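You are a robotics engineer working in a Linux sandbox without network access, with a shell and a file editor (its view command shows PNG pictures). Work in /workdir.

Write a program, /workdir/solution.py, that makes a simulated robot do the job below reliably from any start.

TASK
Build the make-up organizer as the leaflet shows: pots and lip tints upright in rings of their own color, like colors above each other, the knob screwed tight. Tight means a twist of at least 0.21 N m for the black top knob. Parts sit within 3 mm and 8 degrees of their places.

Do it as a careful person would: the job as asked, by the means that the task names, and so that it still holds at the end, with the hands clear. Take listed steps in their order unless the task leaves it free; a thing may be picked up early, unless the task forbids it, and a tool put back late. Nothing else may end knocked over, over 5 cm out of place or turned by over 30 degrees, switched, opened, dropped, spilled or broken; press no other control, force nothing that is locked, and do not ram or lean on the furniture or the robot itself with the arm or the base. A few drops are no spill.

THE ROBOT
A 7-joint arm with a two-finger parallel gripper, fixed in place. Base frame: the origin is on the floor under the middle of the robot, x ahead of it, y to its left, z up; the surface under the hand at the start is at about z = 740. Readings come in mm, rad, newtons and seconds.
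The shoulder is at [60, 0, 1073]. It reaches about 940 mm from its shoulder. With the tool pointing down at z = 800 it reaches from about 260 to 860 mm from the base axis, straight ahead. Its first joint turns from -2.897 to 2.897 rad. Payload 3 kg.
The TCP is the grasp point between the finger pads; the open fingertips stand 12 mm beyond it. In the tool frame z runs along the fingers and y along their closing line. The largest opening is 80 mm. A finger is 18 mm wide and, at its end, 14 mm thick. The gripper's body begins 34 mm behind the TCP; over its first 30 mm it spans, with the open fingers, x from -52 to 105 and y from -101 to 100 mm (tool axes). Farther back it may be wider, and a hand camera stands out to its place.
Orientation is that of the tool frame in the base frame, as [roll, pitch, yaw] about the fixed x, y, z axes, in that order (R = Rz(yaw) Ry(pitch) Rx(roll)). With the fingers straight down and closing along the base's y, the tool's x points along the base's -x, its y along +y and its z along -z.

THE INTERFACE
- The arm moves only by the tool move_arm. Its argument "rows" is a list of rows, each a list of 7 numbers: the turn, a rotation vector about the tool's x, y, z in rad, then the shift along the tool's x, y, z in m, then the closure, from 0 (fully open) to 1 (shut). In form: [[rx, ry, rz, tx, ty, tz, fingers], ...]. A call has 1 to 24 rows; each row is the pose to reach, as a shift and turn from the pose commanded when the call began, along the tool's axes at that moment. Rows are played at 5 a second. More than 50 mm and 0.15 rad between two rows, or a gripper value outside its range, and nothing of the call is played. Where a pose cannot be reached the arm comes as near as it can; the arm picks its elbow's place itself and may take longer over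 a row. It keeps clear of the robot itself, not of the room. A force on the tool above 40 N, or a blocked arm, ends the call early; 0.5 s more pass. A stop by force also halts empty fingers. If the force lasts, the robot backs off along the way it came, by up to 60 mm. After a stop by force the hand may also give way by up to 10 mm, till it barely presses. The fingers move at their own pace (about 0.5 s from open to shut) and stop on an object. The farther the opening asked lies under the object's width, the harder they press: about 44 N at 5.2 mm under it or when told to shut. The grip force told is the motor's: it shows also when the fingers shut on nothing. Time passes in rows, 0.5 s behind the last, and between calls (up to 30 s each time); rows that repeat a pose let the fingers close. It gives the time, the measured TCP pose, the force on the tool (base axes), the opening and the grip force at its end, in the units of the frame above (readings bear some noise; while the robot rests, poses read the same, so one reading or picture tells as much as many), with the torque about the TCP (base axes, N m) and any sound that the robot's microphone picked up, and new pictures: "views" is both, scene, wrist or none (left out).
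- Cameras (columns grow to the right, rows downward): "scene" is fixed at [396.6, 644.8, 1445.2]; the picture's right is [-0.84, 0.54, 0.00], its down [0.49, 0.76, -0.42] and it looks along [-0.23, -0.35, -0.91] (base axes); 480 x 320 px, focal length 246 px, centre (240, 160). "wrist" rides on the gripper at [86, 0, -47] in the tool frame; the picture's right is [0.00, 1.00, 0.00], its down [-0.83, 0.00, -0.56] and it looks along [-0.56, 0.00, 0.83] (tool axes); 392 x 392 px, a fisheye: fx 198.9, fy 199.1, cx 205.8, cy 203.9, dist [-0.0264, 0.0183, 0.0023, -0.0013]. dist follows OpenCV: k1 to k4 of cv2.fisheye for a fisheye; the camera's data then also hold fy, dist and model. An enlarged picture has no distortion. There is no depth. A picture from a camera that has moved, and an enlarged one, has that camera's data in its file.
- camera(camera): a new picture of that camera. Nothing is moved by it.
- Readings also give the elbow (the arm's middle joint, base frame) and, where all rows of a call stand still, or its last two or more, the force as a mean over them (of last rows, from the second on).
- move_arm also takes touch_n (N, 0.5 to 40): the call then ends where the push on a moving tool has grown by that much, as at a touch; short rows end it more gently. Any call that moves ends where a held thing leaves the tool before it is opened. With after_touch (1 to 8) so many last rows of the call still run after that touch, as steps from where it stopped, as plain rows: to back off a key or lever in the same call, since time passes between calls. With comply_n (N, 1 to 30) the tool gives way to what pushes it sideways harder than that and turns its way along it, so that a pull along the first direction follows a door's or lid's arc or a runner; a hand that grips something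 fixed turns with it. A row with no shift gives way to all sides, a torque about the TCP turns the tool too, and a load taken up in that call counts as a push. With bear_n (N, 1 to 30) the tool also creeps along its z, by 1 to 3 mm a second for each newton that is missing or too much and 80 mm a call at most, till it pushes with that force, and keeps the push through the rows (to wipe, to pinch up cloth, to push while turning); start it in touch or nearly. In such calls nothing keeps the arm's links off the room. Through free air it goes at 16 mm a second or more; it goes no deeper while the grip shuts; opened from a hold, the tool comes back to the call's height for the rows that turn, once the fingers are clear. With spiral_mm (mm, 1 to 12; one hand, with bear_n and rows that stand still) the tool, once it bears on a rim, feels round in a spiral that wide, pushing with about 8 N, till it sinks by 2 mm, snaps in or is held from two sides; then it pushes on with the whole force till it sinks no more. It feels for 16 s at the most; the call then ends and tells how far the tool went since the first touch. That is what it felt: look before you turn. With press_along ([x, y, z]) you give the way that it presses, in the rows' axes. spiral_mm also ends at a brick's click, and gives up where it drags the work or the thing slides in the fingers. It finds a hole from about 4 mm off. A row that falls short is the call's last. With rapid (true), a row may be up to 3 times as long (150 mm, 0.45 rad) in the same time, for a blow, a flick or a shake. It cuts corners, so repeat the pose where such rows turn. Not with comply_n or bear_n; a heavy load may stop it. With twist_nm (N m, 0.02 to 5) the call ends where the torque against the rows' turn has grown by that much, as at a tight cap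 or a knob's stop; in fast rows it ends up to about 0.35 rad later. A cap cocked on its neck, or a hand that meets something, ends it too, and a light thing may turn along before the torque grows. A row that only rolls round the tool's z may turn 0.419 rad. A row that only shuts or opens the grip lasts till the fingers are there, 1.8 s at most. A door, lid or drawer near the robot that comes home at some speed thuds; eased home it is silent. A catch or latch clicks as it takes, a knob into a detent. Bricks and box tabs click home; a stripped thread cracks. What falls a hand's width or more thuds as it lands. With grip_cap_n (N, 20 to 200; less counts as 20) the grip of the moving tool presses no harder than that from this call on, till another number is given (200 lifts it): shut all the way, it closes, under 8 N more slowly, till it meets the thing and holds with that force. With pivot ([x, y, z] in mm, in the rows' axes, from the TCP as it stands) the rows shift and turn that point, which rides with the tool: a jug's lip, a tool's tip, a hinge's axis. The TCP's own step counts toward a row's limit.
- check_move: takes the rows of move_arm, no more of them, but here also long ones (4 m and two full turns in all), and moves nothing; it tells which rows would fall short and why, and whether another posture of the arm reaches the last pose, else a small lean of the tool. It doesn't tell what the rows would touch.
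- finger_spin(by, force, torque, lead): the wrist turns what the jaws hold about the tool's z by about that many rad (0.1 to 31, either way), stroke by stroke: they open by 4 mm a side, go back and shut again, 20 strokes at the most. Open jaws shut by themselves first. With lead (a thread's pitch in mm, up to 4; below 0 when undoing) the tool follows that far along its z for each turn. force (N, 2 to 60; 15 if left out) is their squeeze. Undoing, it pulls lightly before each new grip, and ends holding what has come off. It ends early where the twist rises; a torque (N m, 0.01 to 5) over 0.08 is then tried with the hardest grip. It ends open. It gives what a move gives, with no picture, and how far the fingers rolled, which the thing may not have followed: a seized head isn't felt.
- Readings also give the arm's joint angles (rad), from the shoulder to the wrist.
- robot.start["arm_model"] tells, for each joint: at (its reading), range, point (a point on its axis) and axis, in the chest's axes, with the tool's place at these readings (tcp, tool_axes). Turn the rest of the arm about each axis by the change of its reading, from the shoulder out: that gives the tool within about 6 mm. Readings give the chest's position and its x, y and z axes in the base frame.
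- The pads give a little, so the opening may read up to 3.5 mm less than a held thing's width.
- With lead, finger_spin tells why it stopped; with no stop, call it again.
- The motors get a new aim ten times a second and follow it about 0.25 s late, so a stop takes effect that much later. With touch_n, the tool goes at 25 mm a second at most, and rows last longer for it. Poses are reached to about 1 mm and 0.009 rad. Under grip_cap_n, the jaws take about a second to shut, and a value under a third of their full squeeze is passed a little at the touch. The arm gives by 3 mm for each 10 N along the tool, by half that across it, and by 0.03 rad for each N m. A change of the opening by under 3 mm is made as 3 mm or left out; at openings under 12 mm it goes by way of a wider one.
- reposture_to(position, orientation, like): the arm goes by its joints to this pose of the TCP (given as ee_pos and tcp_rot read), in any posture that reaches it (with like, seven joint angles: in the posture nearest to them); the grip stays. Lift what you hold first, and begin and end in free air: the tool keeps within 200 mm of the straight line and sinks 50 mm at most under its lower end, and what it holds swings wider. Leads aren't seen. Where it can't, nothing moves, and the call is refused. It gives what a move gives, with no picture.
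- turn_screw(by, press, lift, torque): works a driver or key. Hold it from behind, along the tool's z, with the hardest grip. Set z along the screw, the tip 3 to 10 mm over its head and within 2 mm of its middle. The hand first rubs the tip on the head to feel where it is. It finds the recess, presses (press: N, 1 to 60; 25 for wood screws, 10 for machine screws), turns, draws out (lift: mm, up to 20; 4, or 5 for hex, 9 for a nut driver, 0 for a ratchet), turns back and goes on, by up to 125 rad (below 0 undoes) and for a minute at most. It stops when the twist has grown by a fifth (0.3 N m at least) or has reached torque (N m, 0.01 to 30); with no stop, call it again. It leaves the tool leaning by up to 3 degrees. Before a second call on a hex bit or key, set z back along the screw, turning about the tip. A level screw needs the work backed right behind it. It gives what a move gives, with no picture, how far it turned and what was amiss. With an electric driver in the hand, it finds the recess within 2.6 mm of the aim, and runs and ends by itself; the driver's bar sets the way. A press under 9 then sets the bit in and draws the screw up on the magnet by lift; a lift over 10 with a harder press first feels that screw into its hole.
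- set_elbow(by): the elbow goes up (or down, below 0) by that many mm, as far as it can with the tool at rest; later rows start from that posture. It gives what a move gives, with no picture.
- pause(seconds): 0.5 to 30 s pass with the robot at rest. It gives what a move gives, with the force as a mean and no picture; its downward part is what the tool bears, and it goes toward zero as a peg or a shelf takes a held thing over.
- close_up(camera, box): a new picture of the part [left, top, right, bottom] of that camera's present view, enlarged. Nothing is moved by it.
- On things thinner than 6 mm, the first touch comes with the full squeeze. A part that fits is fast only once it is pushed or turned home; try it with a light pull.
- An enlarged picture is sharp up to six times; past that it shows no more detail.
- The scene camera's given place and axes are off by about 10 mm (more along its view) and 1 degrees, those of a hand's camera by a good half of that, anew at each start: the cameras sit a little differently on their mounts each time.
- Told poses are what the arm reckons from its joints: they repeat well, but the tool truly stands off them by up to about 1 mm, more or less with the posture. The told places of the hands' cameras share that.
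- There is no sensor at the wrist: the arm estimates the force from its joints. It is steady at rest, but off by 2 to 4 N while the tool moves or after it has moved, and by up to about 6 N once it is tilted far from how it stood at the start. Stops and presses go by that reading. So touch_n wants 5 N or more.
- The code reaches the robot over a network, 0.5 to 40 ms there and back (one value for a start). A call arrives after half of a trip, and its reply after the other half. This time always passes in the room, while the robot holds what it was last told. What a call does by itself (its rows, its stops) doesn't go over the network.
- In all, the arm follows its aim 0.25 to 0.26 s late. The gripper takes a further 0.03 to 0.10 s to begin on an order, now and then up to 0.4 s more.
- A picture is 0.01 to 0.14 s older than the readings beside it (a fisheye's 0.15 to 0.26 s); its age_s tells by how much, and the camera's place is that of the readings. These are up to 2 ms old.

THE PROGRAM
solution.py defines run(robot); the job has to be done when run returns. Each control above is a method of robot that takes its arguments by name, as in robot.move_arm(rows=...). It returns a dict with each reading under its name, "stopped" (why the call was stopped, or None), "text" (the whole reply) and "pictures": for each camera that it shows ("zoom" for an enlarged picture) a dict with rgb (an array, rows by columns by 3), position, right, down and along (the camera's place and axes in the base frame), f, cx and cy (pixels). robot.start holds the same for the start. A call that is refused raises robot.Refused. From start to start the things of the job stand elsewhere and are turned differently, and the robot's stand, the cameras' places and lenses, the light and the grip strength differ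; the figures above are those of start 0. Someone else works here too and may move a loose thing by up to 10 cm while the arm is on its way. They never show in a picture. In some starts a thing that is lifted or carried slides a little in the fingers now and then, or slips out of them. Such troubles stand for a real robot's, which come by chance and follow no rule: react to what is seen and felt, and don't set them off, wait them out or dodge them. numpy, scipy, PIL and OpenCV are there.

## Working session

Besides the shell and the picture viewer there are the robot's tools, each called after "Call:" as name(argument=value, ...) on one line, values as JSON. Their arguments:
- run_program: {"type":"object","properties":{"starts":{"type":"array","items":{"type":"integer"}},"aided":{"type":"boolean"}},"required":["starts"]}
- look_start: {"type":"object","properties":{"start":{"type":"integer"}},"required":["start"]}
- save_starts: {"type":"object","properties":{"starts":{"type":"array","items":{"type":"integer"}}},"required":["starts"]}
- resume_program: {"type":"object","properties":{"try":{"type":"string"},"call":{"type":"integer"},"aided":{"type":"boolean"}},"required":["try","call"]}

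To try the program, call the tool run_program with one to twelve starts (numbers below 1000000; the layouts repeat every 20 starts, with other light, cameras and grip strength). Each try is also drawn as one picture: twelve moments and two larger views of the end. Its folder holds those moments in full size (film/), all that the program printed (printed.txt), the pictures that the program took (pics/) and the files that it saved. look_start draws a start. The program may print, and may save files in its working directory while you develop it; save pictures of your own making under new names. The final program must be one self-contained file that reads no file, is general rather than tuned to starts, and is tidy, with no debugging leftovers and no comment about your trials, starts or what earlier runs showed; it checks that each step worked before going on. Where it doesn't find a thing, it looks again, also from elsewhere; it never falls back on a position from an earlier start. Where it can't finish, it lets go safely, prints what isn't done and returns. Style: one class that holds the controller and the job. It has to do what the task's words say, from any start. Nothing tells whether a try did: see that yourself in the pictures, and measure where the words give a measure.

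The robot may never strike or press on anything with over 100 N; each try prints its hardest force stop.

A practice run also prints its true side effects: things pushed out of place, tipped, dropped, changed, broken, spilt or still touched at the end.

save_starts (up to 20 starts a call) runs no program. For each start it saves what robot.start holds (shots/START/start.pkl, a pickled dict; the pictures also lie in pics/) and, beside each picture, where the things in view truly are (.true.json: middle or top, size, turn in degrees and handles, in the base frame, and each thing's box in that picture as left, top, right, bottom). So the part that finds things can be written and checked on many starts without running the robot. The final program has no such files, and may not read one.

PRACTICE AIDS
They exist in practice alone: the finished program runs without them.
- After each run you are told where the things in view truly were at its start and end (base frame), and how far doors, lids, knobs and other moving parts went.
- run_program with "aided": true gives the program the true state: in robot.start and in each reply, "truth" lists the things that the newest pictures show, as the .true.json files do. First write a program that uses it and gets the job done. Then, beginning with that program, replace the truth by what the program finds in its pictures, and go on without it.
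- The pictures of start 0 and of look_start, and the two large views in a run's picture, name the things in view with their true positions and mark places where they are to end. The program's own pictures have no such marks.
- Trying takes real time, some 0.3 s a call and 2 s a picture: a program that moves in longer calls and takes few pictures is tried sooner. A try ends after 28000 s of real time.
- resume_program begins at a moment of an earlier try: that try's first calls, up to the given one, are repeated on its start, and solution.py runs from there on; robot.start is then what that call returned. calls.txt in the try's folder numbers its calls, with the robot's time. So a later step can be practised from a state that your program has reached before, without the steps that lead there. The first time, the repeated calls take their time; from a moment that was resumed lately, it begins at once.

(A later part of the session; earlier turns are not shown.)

```bash
cd /workdir && cat src/e_find.py
```

```text
    # ------------------------------------------------------------ looking

    def look_around(self, target, distance, radius, count, leans=(0, 0.3), but=None, earlier=()):
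        """Pictures of the target from sides that differ as much as reach and room allow."""
        target = np.asarray(target, float)
        rotations = np.array([downward(heading, lean) for heading in np.arange(16) * np.pi / 8 for lean in leans])
        tools = pose(target - rotations @ (distance * VIEW + CAMERA), rotations)
        points = carry(tools, self.load_points(self.opening))
        tools = tools[(self.postures(tools)[1] > 0.2) & (gaps(points, self.obstacles(self.held)).min(1) > 14)
                      & (points[..., 2].min(1) > 78)]
        if not len(tools):
            return self.look_around(target, distance + 50, radius, count, (0.3, 0, -0.3), but) if distance < 420 else []
        eyes = carry(tools, [CAMERA])[:, 0]
        spots = target + lattice((-8, 8), (-8, 8), (0, 8))
        clear = np.array([(free_run(eye, spots, self.obstacles(but)) > 1).mean() for eye in eyes])
        sides = [unit(self.eye(picture)[:3, 3] - target) for picture in earlier]
        pictures = []
        while len(pictures) < count and clear.max() > -1:
            novelty = np.min([np.linalg.norm(unit(eyes - target) - side, axis=1) for side in sides]
                             + [np.full(len(tools), 0.8)], 0)
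            best = np.argmax(2 * clear + novelty - 0.08 * np.array([apart(t, self.aim)[1] for t in tools]))
            clear[best] = -9
            if self.reachable(tools[best]):
                self.travel(tools[best])
                pictures.append(self.snap(target, radius))
                sides.append(unit(eyes[best] - target))
        return pictures

    def spot_base(self, picture, axes):
        """The best match for the base's four rings in one picture, and its score."""
        views = self.views([picture], [])
        key = np.array([*np.multiply(CORNERS['purple'], POT_RING), PLATE])
        rotations = np.array([yaw(angle) for angle in np.arange(36) * np.pi / 18])
        results = [self.search(BASE, pose(seed - rotations @ key, rotations), views, (5, 5, 0), (0, 0, 0.08))
                   for seed in self.seeds('purple', views, (*axes, [PLATE]))[:12]]
        whole = [result for result in results if self.pixels(views[0], carry(result[1], BASE.skin))[2].mean() > 0.8]
        return max([(0, None)] + whole, key=lambda result: result[0])

    def find_site(self):
        """Finds the base, then measures its place and the hand camera's seat from close by."""
        room = np.arange(-100, 1000, 6), np.arange(-1000, 1000, 6)
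        for azimuth in (None, 0.8, 0, -0.8, 1.6, -1.6):
            self.set_site(pose((0, 0, 752)))
            self.fixtures, self.leaflet, self.mount = [block((-2000, 2000), (-2000, 2000), (-100, 120))], [], np.eye(4)
            pictures = []
            if azimuth is not None:
                pictures = self.look_around(yaw(azimuth) @ (620, 0, 0), 420, 400, 1, (0.3,))
            pictures.append(self.develop(self.robot.camera(camera='scene')['pictures']['scene'], wrist=False))
            score, found = max((self.spot_base(picture, room) for picture in pictures), key=lambda result: result[0])
            if score < 0.1:
                continue
            self.set_site(self.site @ found)
            self.fixtures, self.leaflet = BOARD_SOLIDS + BASE_SOLIDS, leaflet(175, 0)
            pictures = self.look_around((0, 0, 20), 310, 160, 1, (0.5, 0.3))
            score, found = self.spot_base(pictures[0], [np.arange(-200, 200, 4)] * 2) if pictures else (0, None)
            if score < 0.15:
                continue
            self.set_site(self.site @ found)
            pictures += self.look_around((0, 0, 20), 290, 120, 3, (-0.2, -0.05), earlier=pictures)
            if self.calibrate(pictures) < 0.25:
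                continue
            pictures += self.look_around((0, 0, 20), 260, 120, 3, (0.45, 0.3), earlier=pictures[:1])
            if self.calibrate(pictures) > 0.45:
                board = lattice(np.r_[-115:-95:5, 95:120:5], np.arange(-120, 100, 8), [0])
                self.board_hue = np.median(np.concatenate([view.hsv[v, u, 0][seen] for view in self.views(pictures, self.fixtures)
                                                           for v, u, seen in [self.pixels(view, board)]]))
                return pictures
        raise RuntimeError('the base was not found')

    def find_leaflet(self, pictures):
        xs, ys = np.arange(165.0, 260), np.arange(-120.0, 121, 10)
        feet = []
        for view in self.views([p for p in pictures if self.eye(p)[0, 3] < 190], self.fixtures):
            white, seen = self.sample(view, lattice(xs, ys, [TABLE]).reshape(len(xs), -1, 3).swapaxes(0, 1), COLORS.index('white'))
            seen = seen > 0
            paper = ndimage.minimum_filter1d(white > 0, 7, origin=-3) & seen
            feet += [(xs[k], y) for k, y, row in zip(paper.argmax(1), ys, seen) if k > 3 and row[:k].all()]
        if len(feet) > 10:
            x, y = np.array(feet).T
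            lines = lattice(xs, np.arange(-0.2, 0.2, 0.01))
            foot, slope = lines[(abs(lines[:, :1] + lines[:, 1:] * y - x) < 2).sum(1).argmax()]
            self.leaflet = leaflet(foot - 2, -slope)

    def bore(self, placed, views):
        """How plainly the knob's hole shows as a dark spot where this pose has it, from -1 to 1."""
        points = carry(placed, [(*at, -11) for radius in (1.6, 7.5) for at in radius * circle(12)])
        shades = []
        for view in views:
            v, u, seen = self.pixels(view, points)
            if seen.all() and unit(points[0] - view.eye[:3, 3]) @ placed[:3, 2] > 0.35:
                hole, face = np.median(view.hsv[v, u, 2].reshape(2, -1), 1) + 0.02
                shades.append(np.clip((0.83 - hole / face) / 0.15, -1, 1))
        return np.sum(shades) / (len(shades) + 0.5)

    def overlap(self, part, placed):
        """A rough measure, in mm, of how far the part would reach into other things at this pose."""
        points = part.shape.skin * 0.9
        if part.flat:
            points = lattice(*[np.arange(1 - side / 2, side / 2, 2.5) for side in part.size * (1, 0.4, 1)])
        points = carry(placed, points)
        inside = np.zeros(len(points), bool)
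        for other in self.parts:
            if other is part or other.pose is None:
                continue
            if other is not self.tier:
                inside |= (abs(carry(inv(other.pose), points)) < other.size / 2 + (0.5 if other.flat else -3)).all(1)
            elif not other.done:
                inside |= gaps(points, self.solids_of(other, other.pose)) < 0
        return max(25 * inside.mean(), -5 * gaps(points, CLIP_JAWS).min() - 6, -2 * gaps(points, GROUND).min() - 2)

    def rate(self, part, start, views, solids, reaches=(4, 3, 2, 1.2, 1)):
        """Fits the part from a rough pose, freely and as resting level. Gives the better score and pose."""
        def scored(placed, support):
            points = carry(placed, part.shape.points[::3])
            astray = max(gaps(points, props).min() - 5, -gaps(points, self.leaflet).min() - 15, EDGE - placed[0, 3],
                         self.overlap(part, placed))
            score = (support + self.match(part.shape, placed[None], views)[0]) / 2 - min(astray / 20, 0.3)
            return score + (0.1 * self.bore(placed, views) if part.kind == 'knob' else 0), placed

        props = self.fixtures + self.loose_solids(part)
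        score, placed = scored(*self.fit(part.shape, start, views, solids, np.repeat((3, 0.1), 3), reaches))
        axis = abs(placed[2, :3]).argmax()
        if part.flat or axis == 2 and abs(placed[2, 2]) > 0.8:
            level = swing(placed[:3, axis], UP * np.sign(placed[2, axis])) @ placed[:3, :3]
        else:
            axis, level = 0, swing(placed[:3, 2], unit(placed[:3, 2] * (1, 1, 0))) @ placed[:3, :3]
        grounds = np.array(BOARD_SOLIDS[:2] + BASE_BLOCKS[:1])
        height = grounds[beside(placed[None, :3, 3], grounds)[0] < 0, 7].max() + part.size[axis] / 2
        if abs(height - placed[2, 3]) < 4 and apart(placed, pose(rotation=level))[1] < 0.3:
            resting = scored(*self.fit(part.shape, pose((*placed[:2, 3], height), level), views, solids,
                                       np.array([3, 3, 0.1, 1e-4, 1e-4, 0.1]), reaches[-3:]))
            return max((score, placed), (resting[0] + 0.06, resting[1]), key=lambda result: result[0])
        return score, placed

    def locate(self, part, pictures, low, high, hints=(), decoys=()):
        """The best score and pose for the part, lying in any way between two corners but not at the decoys."""
        if not pictures:
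            return 0, None
        solids = self.obstacles(part)
        views = self.views(pictures, solids)
        turns = np.array([yaw(angle) for angle in np.arange(16) * np.pi / 8])
        stances = {'tier': [turns], 'collar': [turns[:1], turns @ turn([np.pi / 2, 0, 0])]}.get(
            part.kind, [turns, turns @ turn([np.pi / 2, 0, 0])] + [turn([[np.pi, 0, 0]])] * part.round)
        if part.kind != 'tier':
            stances += [Rotation.from_euler('xyz', self.random.uniform(-1, 1, (count, 3)) * (np.pi, pitch, np.pi)).as_matrix()
                        for count, pitch in ([(700, 0.05), (900, 0.5), (900, 1.6)] if part.flat else [(200, 0.1)])]
        keys = part.shape.skin[part.shape.colors == COLORS.index(part.color)]
        seeds = self.seeds(part.color, views, [np.arange(a, b, 6) for a, b in zip(low, high)])
        if len(seeds):
            seeds = seeds[(gaps(seeds, self.fixtures + self.loose_solids(part), 75) < 75) & (gaps(seeds, self.leaflet) > -15)
                          & (gaps(seeds, BASE_BLOCKS[1:]) > 1)]
        in_ring = (np.linalg.norm(abs(seeds[:, :2]) - POT_RING, axis=1) < 27) & (seeds[:, 2] < PLATE + 14)
        finds = [(0, None)]

        def consider(start, views):
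            score, placed = self.rate(part, start, views, solids)
            if all(np.linalg.norm(placed[:3, 3] - decoy) > 25 for decoy in decoys):
                finds.append((score, placed))
                finds.sort(key=lambda find: -find[0])

        for placed in [*hints, *self.slots(part)]:
            if (placed[:3, 3] > low).all() and (placed[:3, 3] < high).all():
                consider(placed, views)
        for count, seed in enumerate(seeds[np.argsort(in_ring, kind='stable')][:14]):
            if finds[0][0] > SURE + (0.37 if part.flat and count < 3 else 0.25):
                break
            near = [view for view in views if self.pixels(view, seed + lattice(*[(-8, 8)] * 3))[2].any()]
            for rotations in stances:
                rotations = rotations[np.arange(max(128, len(rotations))) % len(rotations)]
                shares = self.random.random((len(rotations), 1))
                anchors = self.random.choice(keys, len(rotations)) * shares + keys.mean(0) * (1 - shares)
                poses = pose(seed - (rotations @ anchors[..., None])[..., 0], rotations)
                poses = poses[np.argsort(-self.match(part.shape, poses, near))[:7]]
                spin = np.array([0.3, 0.3, 1]) * min(0.25, 8 / part.size.max())
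                if len(rotations) > 128:
                    for _ in range(2):
                        poses = self.search(part.shape, poses, near, 6, 2 * spin[2], 0.3)[1][None]
                score, placed = self.search(part.shape, poses, near, 3, spin)
                if score > max(0.1, finds[0][0] - 0.35):
                    consider(placed, near)
        if part.kind in SQUAT and finds[0][0] > 0:
            middle = finds[0][1][:3, 3]
            for rotation in (*FLIPS[:2, :3, :3], *turns @ turn([np.pi / 2, 0, 0])):
                consider(pose(middle, rotation), views)
        for _ in range(3 * part.flat):
            score, placed = finds[0]
            for change in NEAR_MISSES if 0 < score < SURE + 0.37 else ():
                consider(placed @ change, views)
            if finds[0][0] < score + 0.02:
                break
        return finds[0]

    def note(self, part, placed):
        """Keeps the part's pose; one whose ends are alike is taken to be the right way up."""
        if placed[2, 2] < 0 and (part.flat or part.kind == 'collar'):
            placed = placed @ pose(rotation=turn([np.pi, 0, 0]))
        part.pose, part.seen = placed, placed[:3, 3]

    def find_in_holders(self, pictures):
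        """Finds the rails and dividers that stand in the slots of their holders."""
        parts = [part for part in self.parts if part.flat]
        for k, part in enumerate(parts):
            part.pose = pose((*HOLDERS[part.kind][k % 4], part.size[2] / 2))
        for part in parts:
            solids = self.obstacles(part)
            views = self.views(pictures, solids)
            placed, support = self.fit(part.shape, part.pose, views, solids, np.array([4, 1, 0.02, 1e-3, 1e-4, 0.01]),
                                       (6, 4, 3, 2, 1.2, 1))
            part.pose = None
            if support + self.match(part.shape, placed[None], views)[0] > 2 * SURE:
                self.note(part, placed)

    def survey(self, pictures, leans=(-0.15, 0.15), zones=ZONES):
        """Looks over the table for all parts that are missing. Doubtful finds get a closer look."""
        pictures = list(pictures)
        for zone in zones:
            pictures += self.look_around((*zone, 10), 330, 175, 3, leans)
        if all(part.pose is None for part in self.parts):
            self.find_leaflet(pictures)
            self.find_in_holders(pictures)
        for part in sorted(self.parts, key=lambda part: -part.size.prod() * (1 - part.flat)):
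            decoys = []
            while part.pose is None and len(decoys) < 3:
                score, placed = self.locate(part, pictures, (-260, -520, -6), (230, 480, 150), decoys=decoys)
                if score < 0.2:
                    break
                if score > SURE + 0.2:
                    self.note(part, placed)
                elif not self.look_for(part, placed[:3, 3], 30, [placed]):
                    decoys.append(placed[:3, 3])

    def look_for(self, part, spot, span, hints=()):
        """Looks for the part within a span of the spot, and tells whether it is there."""
        part.pose, reach = None, span + part.size.max() / 2
        pictures = self.look_around(spot, 190 + reach, reach, 3, (-0.25, 0.05, 0.3))
        low, high, decoys = spot - reach, spot + reach, []
        while len(decoys) < 3:
            score, placed = self.locate(part, pictures, (*low[:2], max(low[2], -6)), (*high[:2], min(high[2], 150)), hints, decoys)
            if span <= 40 and score > SURE:
                self.note(part, placed)
            if span <= 40 or score < 0.15 or self.look_for(part, placed[:3, 3], 15, [placed]):
                break
            decoys.append(placed[:3, 3])
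        return part.pose is not None

    def find(self, part):
        """Finds a part that is missing: first near to where it was last, then all over the table."""
        if part.seen is not None and self.look_for(part, np.array([*part.seen[:2], 25]), 125):
            return
        for leans, zones in (((0.05, 0.35), ZONES + OUTSKIRTS), ((-0.35, -0.1), ZONES + OUTSKIRTS)):
            self.survey([], leans, zones)
            if part.pose is not None:
                return
        raise LookupError(f'the {part.name} was not found')

    def landmark(self):
        """The shape and pose of what shows best where the organizer stands."""
        return (self.tier.shape, self.tier.pose) if self.tier.done else (BASE, self.base)

    def track_base(self):
        """Measures how far the base has slid on the board, and takes all that stands in it along."""
        form, start = self.landmark()
        views = self.views(self.look_around(start[:3, 3], 270, 110, 3, (-0.3, -0.1)), [])
        if not views:
            return
        fits = []
        for rough in (start, self.search(form, start[None], views, (8, 8, 0), (0, 0, 0.12))[1]):
            solids = slid(self.obstacles(self.held), rough @ inv(start))
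            fits.append(self.fit(form, rough, views, solids, np.array([2, 2, 0.02, 1e-4, 1e-4, 0.03]), (4, 3, 2, 1.2, 1)))
        found, support = max(fits, key=lambda result: result[1])
        if support > SURE and np.dot(apart(found, start), (1, 50)) > 1:
            slide = found @ inv(start)
            self.base = slide @ self.base
            self.fixtures = BOARD_SOLIDS + slid(BASE_SOLIDS, self.base)
            for part in self.parts:
                if part.done:
                    self.note(part, slide @ part.pose)

    def confirm(self, part, expected):
        """The part's pose if a picture from here shows it where it is expected, else None."""
        solids = self.obstacles(part)
        views = self.views([self.snap(carry(expected, part.shape.points), 14)], solids)
        spin = 1.5 / part.size.max()
        placed, support = self.fit(part.shape, expected, views, solids, np.array([1.5, 1.5, 0.05, spin / 30, spin / 30, spin]))
        score = 0.75 * support + 0.25 * self.match(part.shape, placed[None], views)[0]
        return placed if score > SURE and apart(placed, expected)[0] < 4 else None
```

```bash
cd /workdir && cat src/f_plan.py
```

```text
    # ------------------------------------------------------------ planning

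    def ranked(self, tools, opening, solids, risks):
        """Yields the tool poses that leave room and lie in reach, each after its risk, the safer ones first."""
        points, least = hand_points(opening), 0.3 if self.held else 1.2
        tools, risks = tools[risks < np.inf], risks[risks < np.inf]
        room = gaps(carry(tools, points[::11]), solids, 8).min(1) if len(tools) else risks
        tools, risks, room = tools[room > least], risks[room > least], room[room > least]
        if len(tools):
            margins = self.postures(tools)[1]
            risks = risks + 0.6 / margins.clip(0.1, 0.6)
            order = [k for k in np.argsort(risks + 7 / room) if margins[k] > least / 10]
            for some in (order[first:first + 40] for first in range(0, len(order), 40)):
                room = gaps(carry(tools[some], points), solids, 8).min(1)
                for risk, k in sorted((risks[k] + 7 / gap, k) for k, gap in zip(some, room) if gap > least):
                    yield risk, tools[k]

    @staticmethod
    def pinches(part, leans, axis):
        """Ways to hold a rail or divider across one of its axes: the width, tool poses, and the length of each hold."""
        x, y, z = part.pose[:3, axis]
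        closing = yaw(np.arctan2(y, x)) @ turn([0, -np.clip(np.arcsin(z), -0.25, 0.25), 0])
        rotations = np.array([closing @ downward(side, lean) for side in (-np.pi / 2, np.pi / 2) for lean in leans])
        steps = [np.arange(3.75, part.size[0] / 2 - 2, 7.5), np.arange(5, 18, 0.75),
                 part.size[2] / 2 + np.array([-9, -5, -3, -1, 1, 4])]
        spots = carry(part.pose, lattice(*[[0] if k == axis else np.r_[-s, s] for k, s in enumerate(steps)]))
        tools = pose(spots[:, None], rotations).reshape(-1, 4, 4)
        inside = (part.size / 2 - abs(carry(inv(part.pose) @ tools, PAD)) + 0.75) / 1.5
        hold = np.delete(inside, axis, 2).clip(0, 1).prod(2).mean(1) * 21
        firm = hold > (5 if axis == 1 else 0.45)
        return abs(closing[:, 0] @ part.pose[:3, :3]) @ part.size, tools[firm], hold[firm]

    @staticmethod
    def grasps(part, leans, ends):
        """Ways to hold another part by its sides or its ends: the width, tool poses, and the length of each hold."""
        centre, axis, (low, high) = part.pose[:3, 3], part.pose[:3, 2], part.stretch
        anchors = centre + np.linspace(low + 3, high - 3, int((high - low) / 6) + 1)[:, None] * axis
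        if ends:
            closings, axis, low, high, anchors = [axis], UP, 3 - part.width / 2, part.width / 2 - 3, [centre, centre + 4 * UP]
        elif not part.round:
            closings = part.pose[:3, :2].T
        elif abs(axis[2]) > 0.995:
            closings = [yaw(angle)[0] for angle in np.arange(12) * np.pi / 12]
        else:
            closings = [np.cross(axis, UP)]
        rotations = np.array([downward(np.arctan2(y, x) + side, lean) for x, y, _ in closings
                              for side in (-np.pi / 2, np.pi / 2) for lean in leans])
        depths = np.array([0.0, 3, 6, 8, 10])
        i, j, k = lattice(*[range(len(a)) for a in (rotations, anchors, depths)]).astype(int).T
        rotations, anchors = rotations[i], np.array(anchors)[j]
        steps = np.arange(-20.0, 21)
        along = ((anchors - centre) @ axis)[:, None] + steps
        x, z = np.moveaxis(steps[:, None] * (axis @ rotations)[:, None, ::2], -1, 0)
        inset = np.min([9 - abs(x), 12 - z - depths[k, None], 9 + z + depths[k, None]], 0)
        hold = ((inset / 4).clip(0, 1) * (along >= low) * (along <= high)).sum(1)
        tools = pose(anchors - depths[k, None] * rotations[:, :, 2], rotations)
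        return part.size[2] if ends else part.width, tools[hold > 5], hold[hold > 5]

    def ways(self, part, stance, leans):
        """The ways to hold the part from which it could be brought to the stance."""
        slopes = abs(part.pose[2, :3])
        if part.flat:
            return [self.pinches(part, leans, axis) for axis in {'place': [1], 'stand': [0, 1], 'prop': [2], 'lie': [0, 2]}[stance]
                    if slopes[axis] < (0.75 if axis == 1 or stance == 'lie' else 0.3) and part.size[axis] < 75]
        by_ends = stance == 'lie' and slopes[2] < 0.15 and part.size[2] < 50
        return [self.grasps(part, leans, ends) for ends in range(1 + by_ends)]

    def grips(self, part, stance):
        """The grips for which there is room round the part, each with its risk. In a tight spot the jaws open less."""
        leans = [-0.42, -0.28, -0.14, -0.07, 0, 0.07, 0.14, 0.28, 0.42] if stance == 'place' else np.arange(-8, 9) * 0.125
        grips = {}
        for width, tools, hold in self.ways(part, stance, leans):
            arms = (part.pose[:3, 3] - tools[:, :3, 3]) * (1, 1, 0)
            risks = 60 / (hold.clip(0, 16) + 2) + np.linalg.norm(arms, axis=1) / 40 + 1.5 * tools[:, 2, 0] ** 2
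            if part.flat:
                risks += ((arms * tools[:, :3, 0]).sum(1) + part.size[0] / 2 - 50).clip(0) / 30
            points = hand_points(min(width + 7, 80))
            for spare, extra in ((12, 0), (6, 2), (24, 4)):
                gape = min(width + spare, 80)
                for risk, tool in self.ranked(tools, gape, self.obstacles(), risks + extra):
                    held = (inv(tool) @ part.pose)[:3] * (25, 25, 25, 0.5)
                    grips.setdefault(tuple(np.round(held[:, 2 * part.round:]).ravel()),
                                     Record(pose=inv(part.pose) @ tool, width=width, gape=gape, points=points, risk=risk))
                if len(grips) > 40:
                    break
        return grips.values()

    def plan_drag(self, part):
        """The pose in which the shut fingers can press on the part, and a shift that leaves room to grip it."""
        solids, points = self.obstacles(part), carry(part.pose, np.vstack([part.shape.skin, part.shape.points[::4]]))
        spots = carry(part.pose, np.outer((0, -0.2, 0.2, -0.4, 0.4), part.size * np.eye(3)[part.size.argmax()]))
        for spot in spots:
            spot[2] = points[np.linalg.norm((points - spot)[:, :2], axis=1) < 16, 2].max(initial=spot[2]) + 12
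        presses = pose(spots[:, None], [downward(heading) for heading in np.arange(12) * np.pi / 6]).reshape(-1, 4, 4)
        presses = [tool for _, tool in self.ranked(presses, 0, solids, np.repeat((0.0, 1, 1, 3, 3), 12))]
        dragged = Record(**vars(part))
        if part.flat:
            face = part.pose[:3, 1]
            dragged.pose = pose(part.pose[:3, 3], swing(face, np.copysign(UP, face[2])) @ part.pose[:3, :3])
        ways = [way for stance in part.stances[1:] for way in self.ways(dragged, stance, [0])]
        sunk, fingers = min(gaps(points, solids).min(), -2) - 1, hand_points(0)[::3]
        along = np.arctan2(*(spots[2] - spots[1])[1::-1])
        for spare, length, angle in lattice((20, 10), (20, 40, 60, 85, 110), along + np.arange(24) * np.pi / 12):
            path = np.linspace(0, length, 9)[:, None, None] * yaw(angle)[:, 0]
            shift = path[-1, 0]
            if (gaps(points + path, solids).min() > sunk and (points + shift)[:, 0].min() > EDGE + 20 and any(
                    next(self.ranked(pose(shift) @ tools, min(width + spare, 80), solids, 0 * hold), None) for width, tools, hold in ways)):
                for tool in presses:
                    if gaps(carry(tool, fingers) + path, solids).min() > 1 and self.reachable(tool, pose(shift) @ tool):
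                        return tool, shift
        return None, None

    def places(self, part):
        """All poses in which the part would be in its place."""
        if part.flat:
            radius = 81.15 if part.kind == 'rail' else 42.7
            taken = [other.pose[:2, 3] for other in self.parts if other.done and other.kind == part.kind and other is not part]
            middles = [(yaw(angle) @ (radius, 0, part.level), angle + (part.kind == 'rail') * np.pi / 2) for angle in QUARTERS]
            places = [self.base @ pose(middle, yaw(angle)) @ flip for middle, angle in middles for flip in FLIPS]
            return np.array([place for place in places if all(np.linalg.norm(place[:2, 3] - other) > 10 for other in taken)])
        middle, count = np.zeros(2), (72 if self.held else 24) if part.round else 1
        if part.kind == 'pot':
            middle = np.multiply(CORNERS[part.color], POT_RING)
        elif part.kind == 'tint':
            middle = carry(inv(self.base) @ self.tier.pose, [*np.multiply(CORNERS[part.color], TINT_RING), 0])[:2]
        return self.base @ pose((*middle, part.level), [yaw(angle) for angle in np.arange(count) * 2 * np.pi / count])

    def slots(self, part):
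        """The poses in which a rail or divider would stand in a free slot of its holder."""
        slots = [pose((*at, part.size[2] / 2)) for at in HOLDERS.get(part.kind, ())]
        return [slot for slot in slots if gaps(carry(slot, part.shape.skin), self.loose_solids(part)).min() > 8]

    def pusher(self, rim, solids):
        """The tool pose from which the open fingers can push what is propped at this place of the rim, or None."""
        tools = rim @ pose((0, 44, TABLE + 13.5), [downward(side, 0.1 * np.sign(side)) for side in (-np.pi / 2, np.pi / 2)])
        for _, tool in self.ranked(tools, 50, solids[2:], np.zeros(2)):
            if gaps(carry(pose(-30 * rim[:3, 1]) @ tool, hand_points(50)), solids[2:]).min() > 3:
                return tool
        return None

    def in_place(self, part):
        places = self.places(part)
        place = places[np.argmin([np.dot(apart(place, part.pose), (1, 30)) for place in places])]
        angle = np.arccos(min(part.pose[2, 2], 1)) if part.round else apart(place, part.pose)[1]
        return apart(place, part.pose)[0] < 2.7 and angle < (0.04 if part.kind == 'rail' else 0.1)

    @staticmethod
    def resting(part, grip, stance):
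        """The safest tool pose that lets the part stand or lie at the origin, and its risk."""
        x, y, z = grip.pose[1 if part.flat and stance != 'stand' else 2, :3]
        lean = np.arctan2(x, -z) if abs(y) < 0.7 else np.pi / 2
        if part.flat or part.kind == 'collar' or stance == 'lie':
            lean = wrap(2 * lean + np.pi * (stance == 'lie' and not part.flat)) / 2
        elif stance == 'upend':
            lean = wrap(lean + np.pi)
        options = []
        for share in (0, 0.35, 0.7, 1):
            slant = np.sign(lean) * min(abs(lean), share * part.slant / (1 + (stance == 'lie')))
            tool = pose(rotation=downward(0, lean - slant))
            placed = tool @ inv(grip.pose)
            tool[:3, 3] -= (*placed[:2, 3], carry(placed, part.shape.points)[:, 2].min())
            room = carry(tool, grip.points)[:, 2].min()
            options.append((7 / min(room, 8) + 6 * abs(slant) + abs(lean) if room > 1.2 else np.inf, tool))
        return min(options, key=lambda option: option[0])

    def berth(self, part, grip, stance):
        """The risk and the tool pose of the safest way to put the part in its place, or to stand
        or lay it on a free spot."""
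        solids = self.obstacles(part)
        if stance == 'place':
            places = self.places(part)
            tools = places @ pose(rotation=yaw(part.round * np.arctan2(*grip.pose[:2, 1]))) @ grip.pose
            eyes = carry(tools, [CAMERA])[:, 0]
            hidden = [free_run(eye, np.array([(*place[:2, 3], part.level)]), solids)[0] < 1
                      for eye, place in zip(eyes, places)]
            leans = np.arccos(-tools[:, 2, 2].clip(-1, 1))
            risks = np.where(leans < 1.6, 4 * leans + 2 * np.array(hidden), np.inf)
        elif stance == 'prop':
            risk, tool = self.resting(part, grip, stance)
            free = gaps(carry(RIM, lattice(np.arange(-85, 86, 5), (-10, 5, 20, 35), [0])), solids[2:], 30).min(1)
            good = [k for k in np.flatnonzero(free > 4) if self.pusher(RIM[k], solids) is not None]
            tools = (RIM[good, None] @ pose((0, OVERHANG, 0), [yaw(0), yaw(np.pi)]) @ tool).reshape(-1, 4, 4)
            risks = risk + np.repeat(10 / free[good] + np.linalg.norm(RIM[good, :3, 3] - part.seen, axis=1) / 400, 2)
        else:
            risk, tool = self.resting(part, grip, stance)
            spots = lattice(np.arange(-130, 131, 43), np.arange(-450, 451, 45), [0])
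            board = beside(spots, np.array(BOARD_SOLIDS[1:2]))[:, 0]
            spots[:, 2] = TABLE * (board > 0)
            free = beside(spots, np.array(solids[2:])).min(1) - part.size.max() / 2
            good = (free > 25) & (abs(board) > part.size.max() / 2 + np.where(board > 0, 25, 4))
            i, j = lattice(np.flatnonzero(good), range(12)).astype(int).T
            tools = pose(spots[i], np.array([yaw(angle) for angle in np.arange(12) * np.pi / 6])[j]) @ tool
            risks = risk + 100 / free[i].clip(1, 110) + np.linalg.norm(spots[i] - part.seen, axis=1) / 400
            if stance == 'lie' and part.round:
                home = (self.shoulder() - spots[i]) * (1, 1, 0)
                risks += abs(np.linalg.norm(home, axis=1) - 560) / 80 - 3 * (tools[:, :3, :3] @ grip.pose[2, :3] * unit(home)).sum(1)
        risks = risks + 0.05 * np.linalg.norm(tools[:, :3, 0] - self.aim[:3, 0], axis=1)
        return next(self.ranked(tools, min(grip.width + 7, 80), solids, risks), (np.inf, None))

    def plan(self, part, stance):
        """The safest grip with which the part can be taken and brought to the stance, or None."""
        least = [(grip.risk + 1.9 + (0 if stance == 'place' else self.resting(part, grip, stance)[0]), grip)
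                 for grip in self.grips(part, stance)]
        best, limit = None, np.inf
        for bound, grip in sorted(least, key=lambda entry: entry[0])[:500 if stance == 'place' else 25]:
            if bound >= limit:
                break
            risk, tool = self.berth(part, grip, stance)
            if grip.risk + risk < limit and self.reachable(part.pose @ grip.pose, tool):
                best, limit = grip, grip.risk + risk - 0.3
        return best
```

```bash
cd /workdir && cat src/g_job.py
```

```text
    # ------------------------------------------------------------ handling

    def take(self, part, grip):
        """Comes over the part, sees that it is still there, and grips it."""
        self.travel(raised(part.pose @ grip.pose, 45), grip.gape)
        placed = self.confirm(part, part.pose)
        if placed is None:
            part.pose = None
            raise RuntimeError(f'the {part.name} is not where it was')
        by_edges = part.flat and abs(grip.pose[1, 1]) < 0.5
        pick = raised(placed @ grip.pose, -1.2 * by_edges)
        self.go(raised(pick, 30), rest=0)
        blocked = self.go(pick, 10, 1, touch_n=8) and self.tool()[2, 3] > pick[2, 3] + 2.5
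        if not blocked:
            self.set_jaws(0)
        opening = self.reading['opening']
        if blocked or not min(grip.width, part.size[1]) - (3 if part.flat else 4) < opening < grip.width + 2.5:
            self.set_jaws(grip.gape)
            part.pose = None
            raise RuntimeError(f'the fingers missed the {part.name}')
        held = inv(self.tool()) @ placed
        held[1, 3] = 0
        square = abs(part.size - opening).argmin() if part.flat else abs(held[1, :3]).argmax()
        if part.round and abs(held[1, 2]) < 0.7:
            held[:3, :3] = swing(held[:3, 2], unit(held[:3, 2] * (1, 0, 1))) @ held[:3, :3]
        else:
            held[:3, :3] = swing(held[:3, square], np.array([0, np.copysign(1, held[1, square]), 0])) @ held[:3, :3]
        if part.flat:
            grip.width = part.size[square]
        grip.pose, grip.settled, grip.opening = inv(held), inv(held), opening
        self.held, self.grip, part.pose, part.done = part, grip, None, False

    def lift(self, height):
        """Lifts the held part, and tells whether it came along. A knob stays if its thread has caught."""
        if self.held.kind == 'knob' and self.go(raised(self.aim, 8), 2, 0, touch_n=8):
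            return False
        self.go(raised(self.aim, height), 9, 0)
        return True

    def gauge(self, picture):
        """Measures how the part sits in the fingers, and tells whether it has slid."""
        part, tool = self.held, self.tool()
        held, solids = inv(self.grip.settled), self.obstacles()
        views = self.views([picture], solids)

        def fitted(start, freedom, reaches):
            placed, support = self.fit(part.shape, start, views, solids, np.array(freedom), reaches, tool[:3, :3])
            aside = np.linalg.norm((placed @ self.grip.settled - tool)[:2, 3])
            return support + self.match(part.shape, placed[None], views)[0] / 3 - np.clip(aside - 1.5, 0, 4) * 0.03, placed

        score, placed = fitted(tool @ held, (0.4, 0.4, 0.4, 0.005, 0.004, 0.005), (1.5, 1.2, 1))
        slides = self.random.normal(size=(900, 3)) * (4, 5, 0.1)
        slides[600:, 2] = np.linspace(-1.3, 1.3, 300)
        tries = tool @ np.array([nudge((x, 0, z, 0, pitch, 0)) for x, z, pitch in slides]) @ held
        starts = [raised(tool @ held, -drop) for drop in (0, 4, 8, 12)]
        starts += list(tries[np.argsort(-self.match(part.shape, tries, views))[:6 if score > 0.7 else 30]])
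        better, shifted = max((fitted(start, (3, 0.4, 4, 0.005, 0.08, 0.005), (4, 3, 2, 1.2, 1)) for start in starts),
                           key=lambda result: result[0])
        has_slid = better > score + 0.07 and np.dot(apart(shifted, placed), (1, 30)) > 1.8
        self.grip.pose = inv(shifted if has_slid else placed) @ tool
        if has_slid:
            self.grip.settled = self.grip.pose
        return has_slid

    def hover(self, stance):
        """Brings the part over its berth, allowing for how it sits in the fingers. Gives the stance
        that is still to be had, the part's pose in it, and a picture of both."""
        part = self.held
        for _ in range(4):
            ladder = part.stances[part.stances.index(stance):]
            stance, tool = next(((s, tool) for s in ladder for tool in [self.berth(part, self.grip, s)[1]]
                                 if tool is not None), (stance, None))
            if tool is None:
                raise RuntimeError(f'there is no room to put the {part.name} down')
            target = tool @ inv(self.grip.pose)
            self.travel(raised(tool, 16 + (part.entry - part.level + part.size[2] / 2 if stance == 'place' else 4)))
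            points = carry(self.aim @ inv(self.grip.pose), part.shape.points)
            picture = self.snap(np.vstack([points, points - 18 * UP]), 26 if part.round else 14)
            if not self.gauge(picture):
                break
        return stance, target, picture

    def align(self, target, picture):
        """The target as the picture shows it, which is free of the arm's own errors."""
        part = self.held
        solids = self.obstacles() + self.solids_of(part, self.tool() @ inv(self.grip.pose))
        form, start = self.landmark()
        found = self.fit(form, start, [picture], solids, np.array([0.8, 0.8, 0.3, 1e-3, 1e-3, 0.004]), (2, 1.2, 1))[0]
        return pose((found @ inv(start) @ target)[:3, 3], found[:3, :3] @ start[:3, :3].T @ target[:3, :3])

    def height_over(self, target):
        return (self.tool() @ inv(self.grip.pose))[2, 3] - target[2, 3]

    def lower(self, target):
        """Lowers the part till it stands at the target's height or something keeps it up. Tells how high it stays."""
        height = self.height_over(target)
        for _ in range(4):
            self.go(raised(self.aim, -height - 2.5), 4, touch_n=7)
            before, height = height, self.height_over(target)
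            if height < 2.5 or height > before - 1.5:
                break
        return height

    def push_upright(self, part, propped):
        """Pushes the lower edge of a propped part to the board's rim, so that the part rises upright."""
        rim = RIM[np.linalg.norm(RIM[:, :3, 3] - propped[:3, 3], axis=1).argmin()]
        tool = self.pusher(rim, self.obstacles())
        if tool is not None and self.reachable(tool):
            self.travel(raised(tool, 45), 50)
            self.go(raised(tool, 10), 10, 0, touch_n=8)
            self.go(raised(tool, -5), 2, touch_n=5)
            self.go(raised(self.tool(), 1.5), 1)
            self.go(pose(-31 * rim[:3, 1]) @ self.aim, 2, touch_n=10)
            self.go(pose(8 * rim[:3, 1] + 2 * UP) @ self.aim, 2, 0)
            self.go(raised(self.aim, 60), 15)
        return rim @ pose((0, 2.5, TABLE + part.size[2] / 2))

    def feel_in(self):
        """Lets the tool feel round for the opening, and push the part in."""
        self.reading = self.robot.move_arm(rows=self.rows([self.aim] * 2), views='none', bear_n=9, spiral_mm=4,
                                           press_along=(-self.aim[2, :3]).tolist())
        self.aim = self.tool()

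    def insert(self, target):
        """Lowers the part into its place, or the knob onto its thread, and tells whether it went in."""
        part = self.held
        rise = part.entry - part.level + part.size[2] / 2 + 3
        self.settle(raised(target @ self.grip.pose, rise), part.size[0] / 2 * (not part.round))
        seat = raised(target, THREAD * (part.kind == 'knob'))
        if self.lower(seat) > 2.5 and not part.flat:
            self.feel_in()
        return self.height_over(seat) < 2.5 or not self.lift(rise + 13 - self.height_over(target))

    def tighten(self):
        """Grips the knob anew on its axis and screws it down. Tells whether it is tight."""
        middle, self.held = self.held.seen, None
        self.set_jaws(self.grip.width + 10)
        untwist = np.clip(self.reading['joint angles'][6] + 1.4, -2.8, 2.8)
        self.settle(pose(middle + 7 * UP, downward(np.arctan2(-self.aim[0, 1], self.aim[1, 1]) + untwist)))
        for _ in range(5):
            self.reading = self.robot.finger_spin(by=31, force=25, torque=0.33, lead=1.25)
            self.aim, self.opening = self.tool(), self.reading['opening']
            if 'torque' in (self.reading['stopped'] or '') and self.reading['fingers rolled'] < 1:
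                return True
        return False

    def let_go(self):
        """Opens the fingers and rises."""
        self.held = None
        self.set_jaws(max(self.grip.width + 7, self.reading['opening']))
        self.play(self.line(raised(self.aim, 20), 10) + [raised(self.aim, 35)] + [raised(self.aim, 50)] * 3)

    def deliver(self, stance):
        """Puts the held part in its place, or down on a free spot."""
        for count, shift in enumerate((*SHIFTS[:None if self.held.flat else 4], None)):
            if count == 3:
                self.track_base()
            stance, target, picture = self.hover(stance if shift or stance != 'place' else 'stand')
            if stance != 'place':
                self.go(raised(self.aim, -self.height_over(target) - 6), 4, touch_n=6)
                break
            if self.insert(self.align(target, picture) @ pose((*shift, 0))):
                break
        self.leave(stance, target)

    def leave(self, stance, target):
        """Lets go of the part where it has arrived, and looks at how it came to rest."""
        part = self.held
        part.seen = (self.tool() @ inv(self.grip.pose))[:3, 3]
        screwed = part.kind == 'knob' and stance == 'place'
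        firm = not screwed or self.tighten()
        self.let_go()
        if screwed:
            self.track_base()
            target = self.places(part)[0]
        if stance == 'prop':
            target = self.push_upright(part, target)
        placed = self.confirm(part, target) if stance == 'place' else None
        if placed is not None:
            self.note(part, placed)
        if placed is None or not self.in_place(part):
            self.look_for(part, part.seen, 25, [target])
        part.done = stance == 'place' and firm and part.pose is not None and self.in_place(part)

    # ------------------------------------------------------------ the job

    def move(self, part, stance):
        grip = self.plan(part, stance)
        if grip:
            self.take(part, grip)
            if self.lift(30):
                self.deliver(stance)
            else:
                self.leave('place', None)
        return bool(grip)

    def drag(self, part):
        """Draws a part that lies too near to other things into the open, with the shut fingers pressed on it."""
        press, shift = self.plan_drag(part)
        if press is None:
            return False
        self.travel(raised(press, 25), 0)
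        if self.go(raised(press, -6), 5, touch_n=5):
            self.reading = self.robot.move_arm(rows=self.rows(self.line(pose(shift) @ self.aim, 6)), views='none', bear_n=6)
        self.aim = self.tool()
        self.go(raised(self.aim, 40), 10)
        self.look_for(part, part.seen + shift / 2, 40)
        return True

    def advance(self, parts):
        """Takes one of the parts a step nearer to its place, or else clears room round it."""
        for part in self.parts:
            if part.pose is None and (part.seen is not None or any(part is other for other in parts)):
                self.find(part)
        on_base = [part for part in parts if abs(carry(part.pose, part.shape.points)[:, :2]).max(1).min() < 90]
        for group in (on_base, parts):
            for rung in range(4):
                if any((rung or part.pose[2, 2] > 0.8) and self.move(part, stance)
                       for part in group for stance in part.stances[rung:rung + 1]):
                    return
            if any(self.drag(part) for part in group):
                return
        others = [other for other in self.parts if other.pose is not None and not other.done and other.kind != parts[0].kind
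                  and apart(other.pose, parts[0].pose)[0] < 170 and other.round]
        for other in sorted(others, key=lambda other: apart(other.pose, parts[0].pose)[0]):
            if any(self.move(other, stance) for stance in other.stances[1:]):
                return
        parts[0].pose = None
        raise RuntimeError(f'the {parts[0].name} cannot be gripped')

    def back_off(self):
        """After a step that went wrong: rises, and puts down what is still in the fingers."""
        self.go(raised(self.tool(), 40), 15)
        if self.held:
            self.deliver('stand')

    def pursue(self, open_task):
        """Works on the parts of which the test is true, until there are none."""
        for _ in range(40):
            parts = list(filter(open_task, self.parts))
            if not parts:
                return
            try:
                self.advance(parts)
            except RuntimeError as trouble:
                print(f'Trying again: {trouble}.')
                self.back_off()
        raise LookupError(f'the {parts[0].name} would not go in')

    def inspect(self):
        """Looks the top of the organizer over, and takes back what does not stand in its place."""
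        pictures = self.look_around((0, 0, 100), 230, 90, 3, (-0.2, 0.1))
        for part in self.parts:
            if part.kind in ('knob', 'tint'):
                solids = self.obstacles(part)
                score, placed = self.rate(part, part.pose, self.views(pictures, solids), solids)
                self.note(part, placed)
                if score < SURE or not self.in_place(part):
                    part.done = self.look_for(part, part.seen, 25) and self.in_place(part)

    def build(self):
        self.survey(self.find_site())
        if any(part.pose is None for part in self.parts):
            self.survey([], (0.05, 0.35), ZONES + OUTSKIRTS)
        self.pursue(lambda part: part.kind in SQUAT and part.pose is not None and part.pose[2, 2] <= 0.8)
        for kind in KINDS:
            self.pursue(lambda part: part.kind == kind and not part.done)
        self.inspect()
        self.pursue(lambda part: not part.done)

    def give_up(self):
        """Sets down whatever is still in the fingers, and lifts the hand clear."""
        for step in (self.back_off, lambda: self.held and self.go(raised(self.aim, -250), 5, touch_n=5),
                     lambda: self.held and self.let_go(), lambda: self.go(raised(self.aim, 60))):
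            try:
                step()
            except (RuntimeError, self.robot.Refused) as trouble:
                print(f'While stopping: {trouble}.')

    def work(self):
        try:
            self.build()
        except (LookupError, RuntimeError, self.robot.Refused) as trouble:
            print(f'Stopping: {trouble}.')
            self.give_up()
        missing = [part.name for part in self.parts if not part.done]
        print(f'Not done: {", ".join(missing)}.' if missing else 'The organizer is built.')


def run(robot):
    Organizer(robot).work()
```

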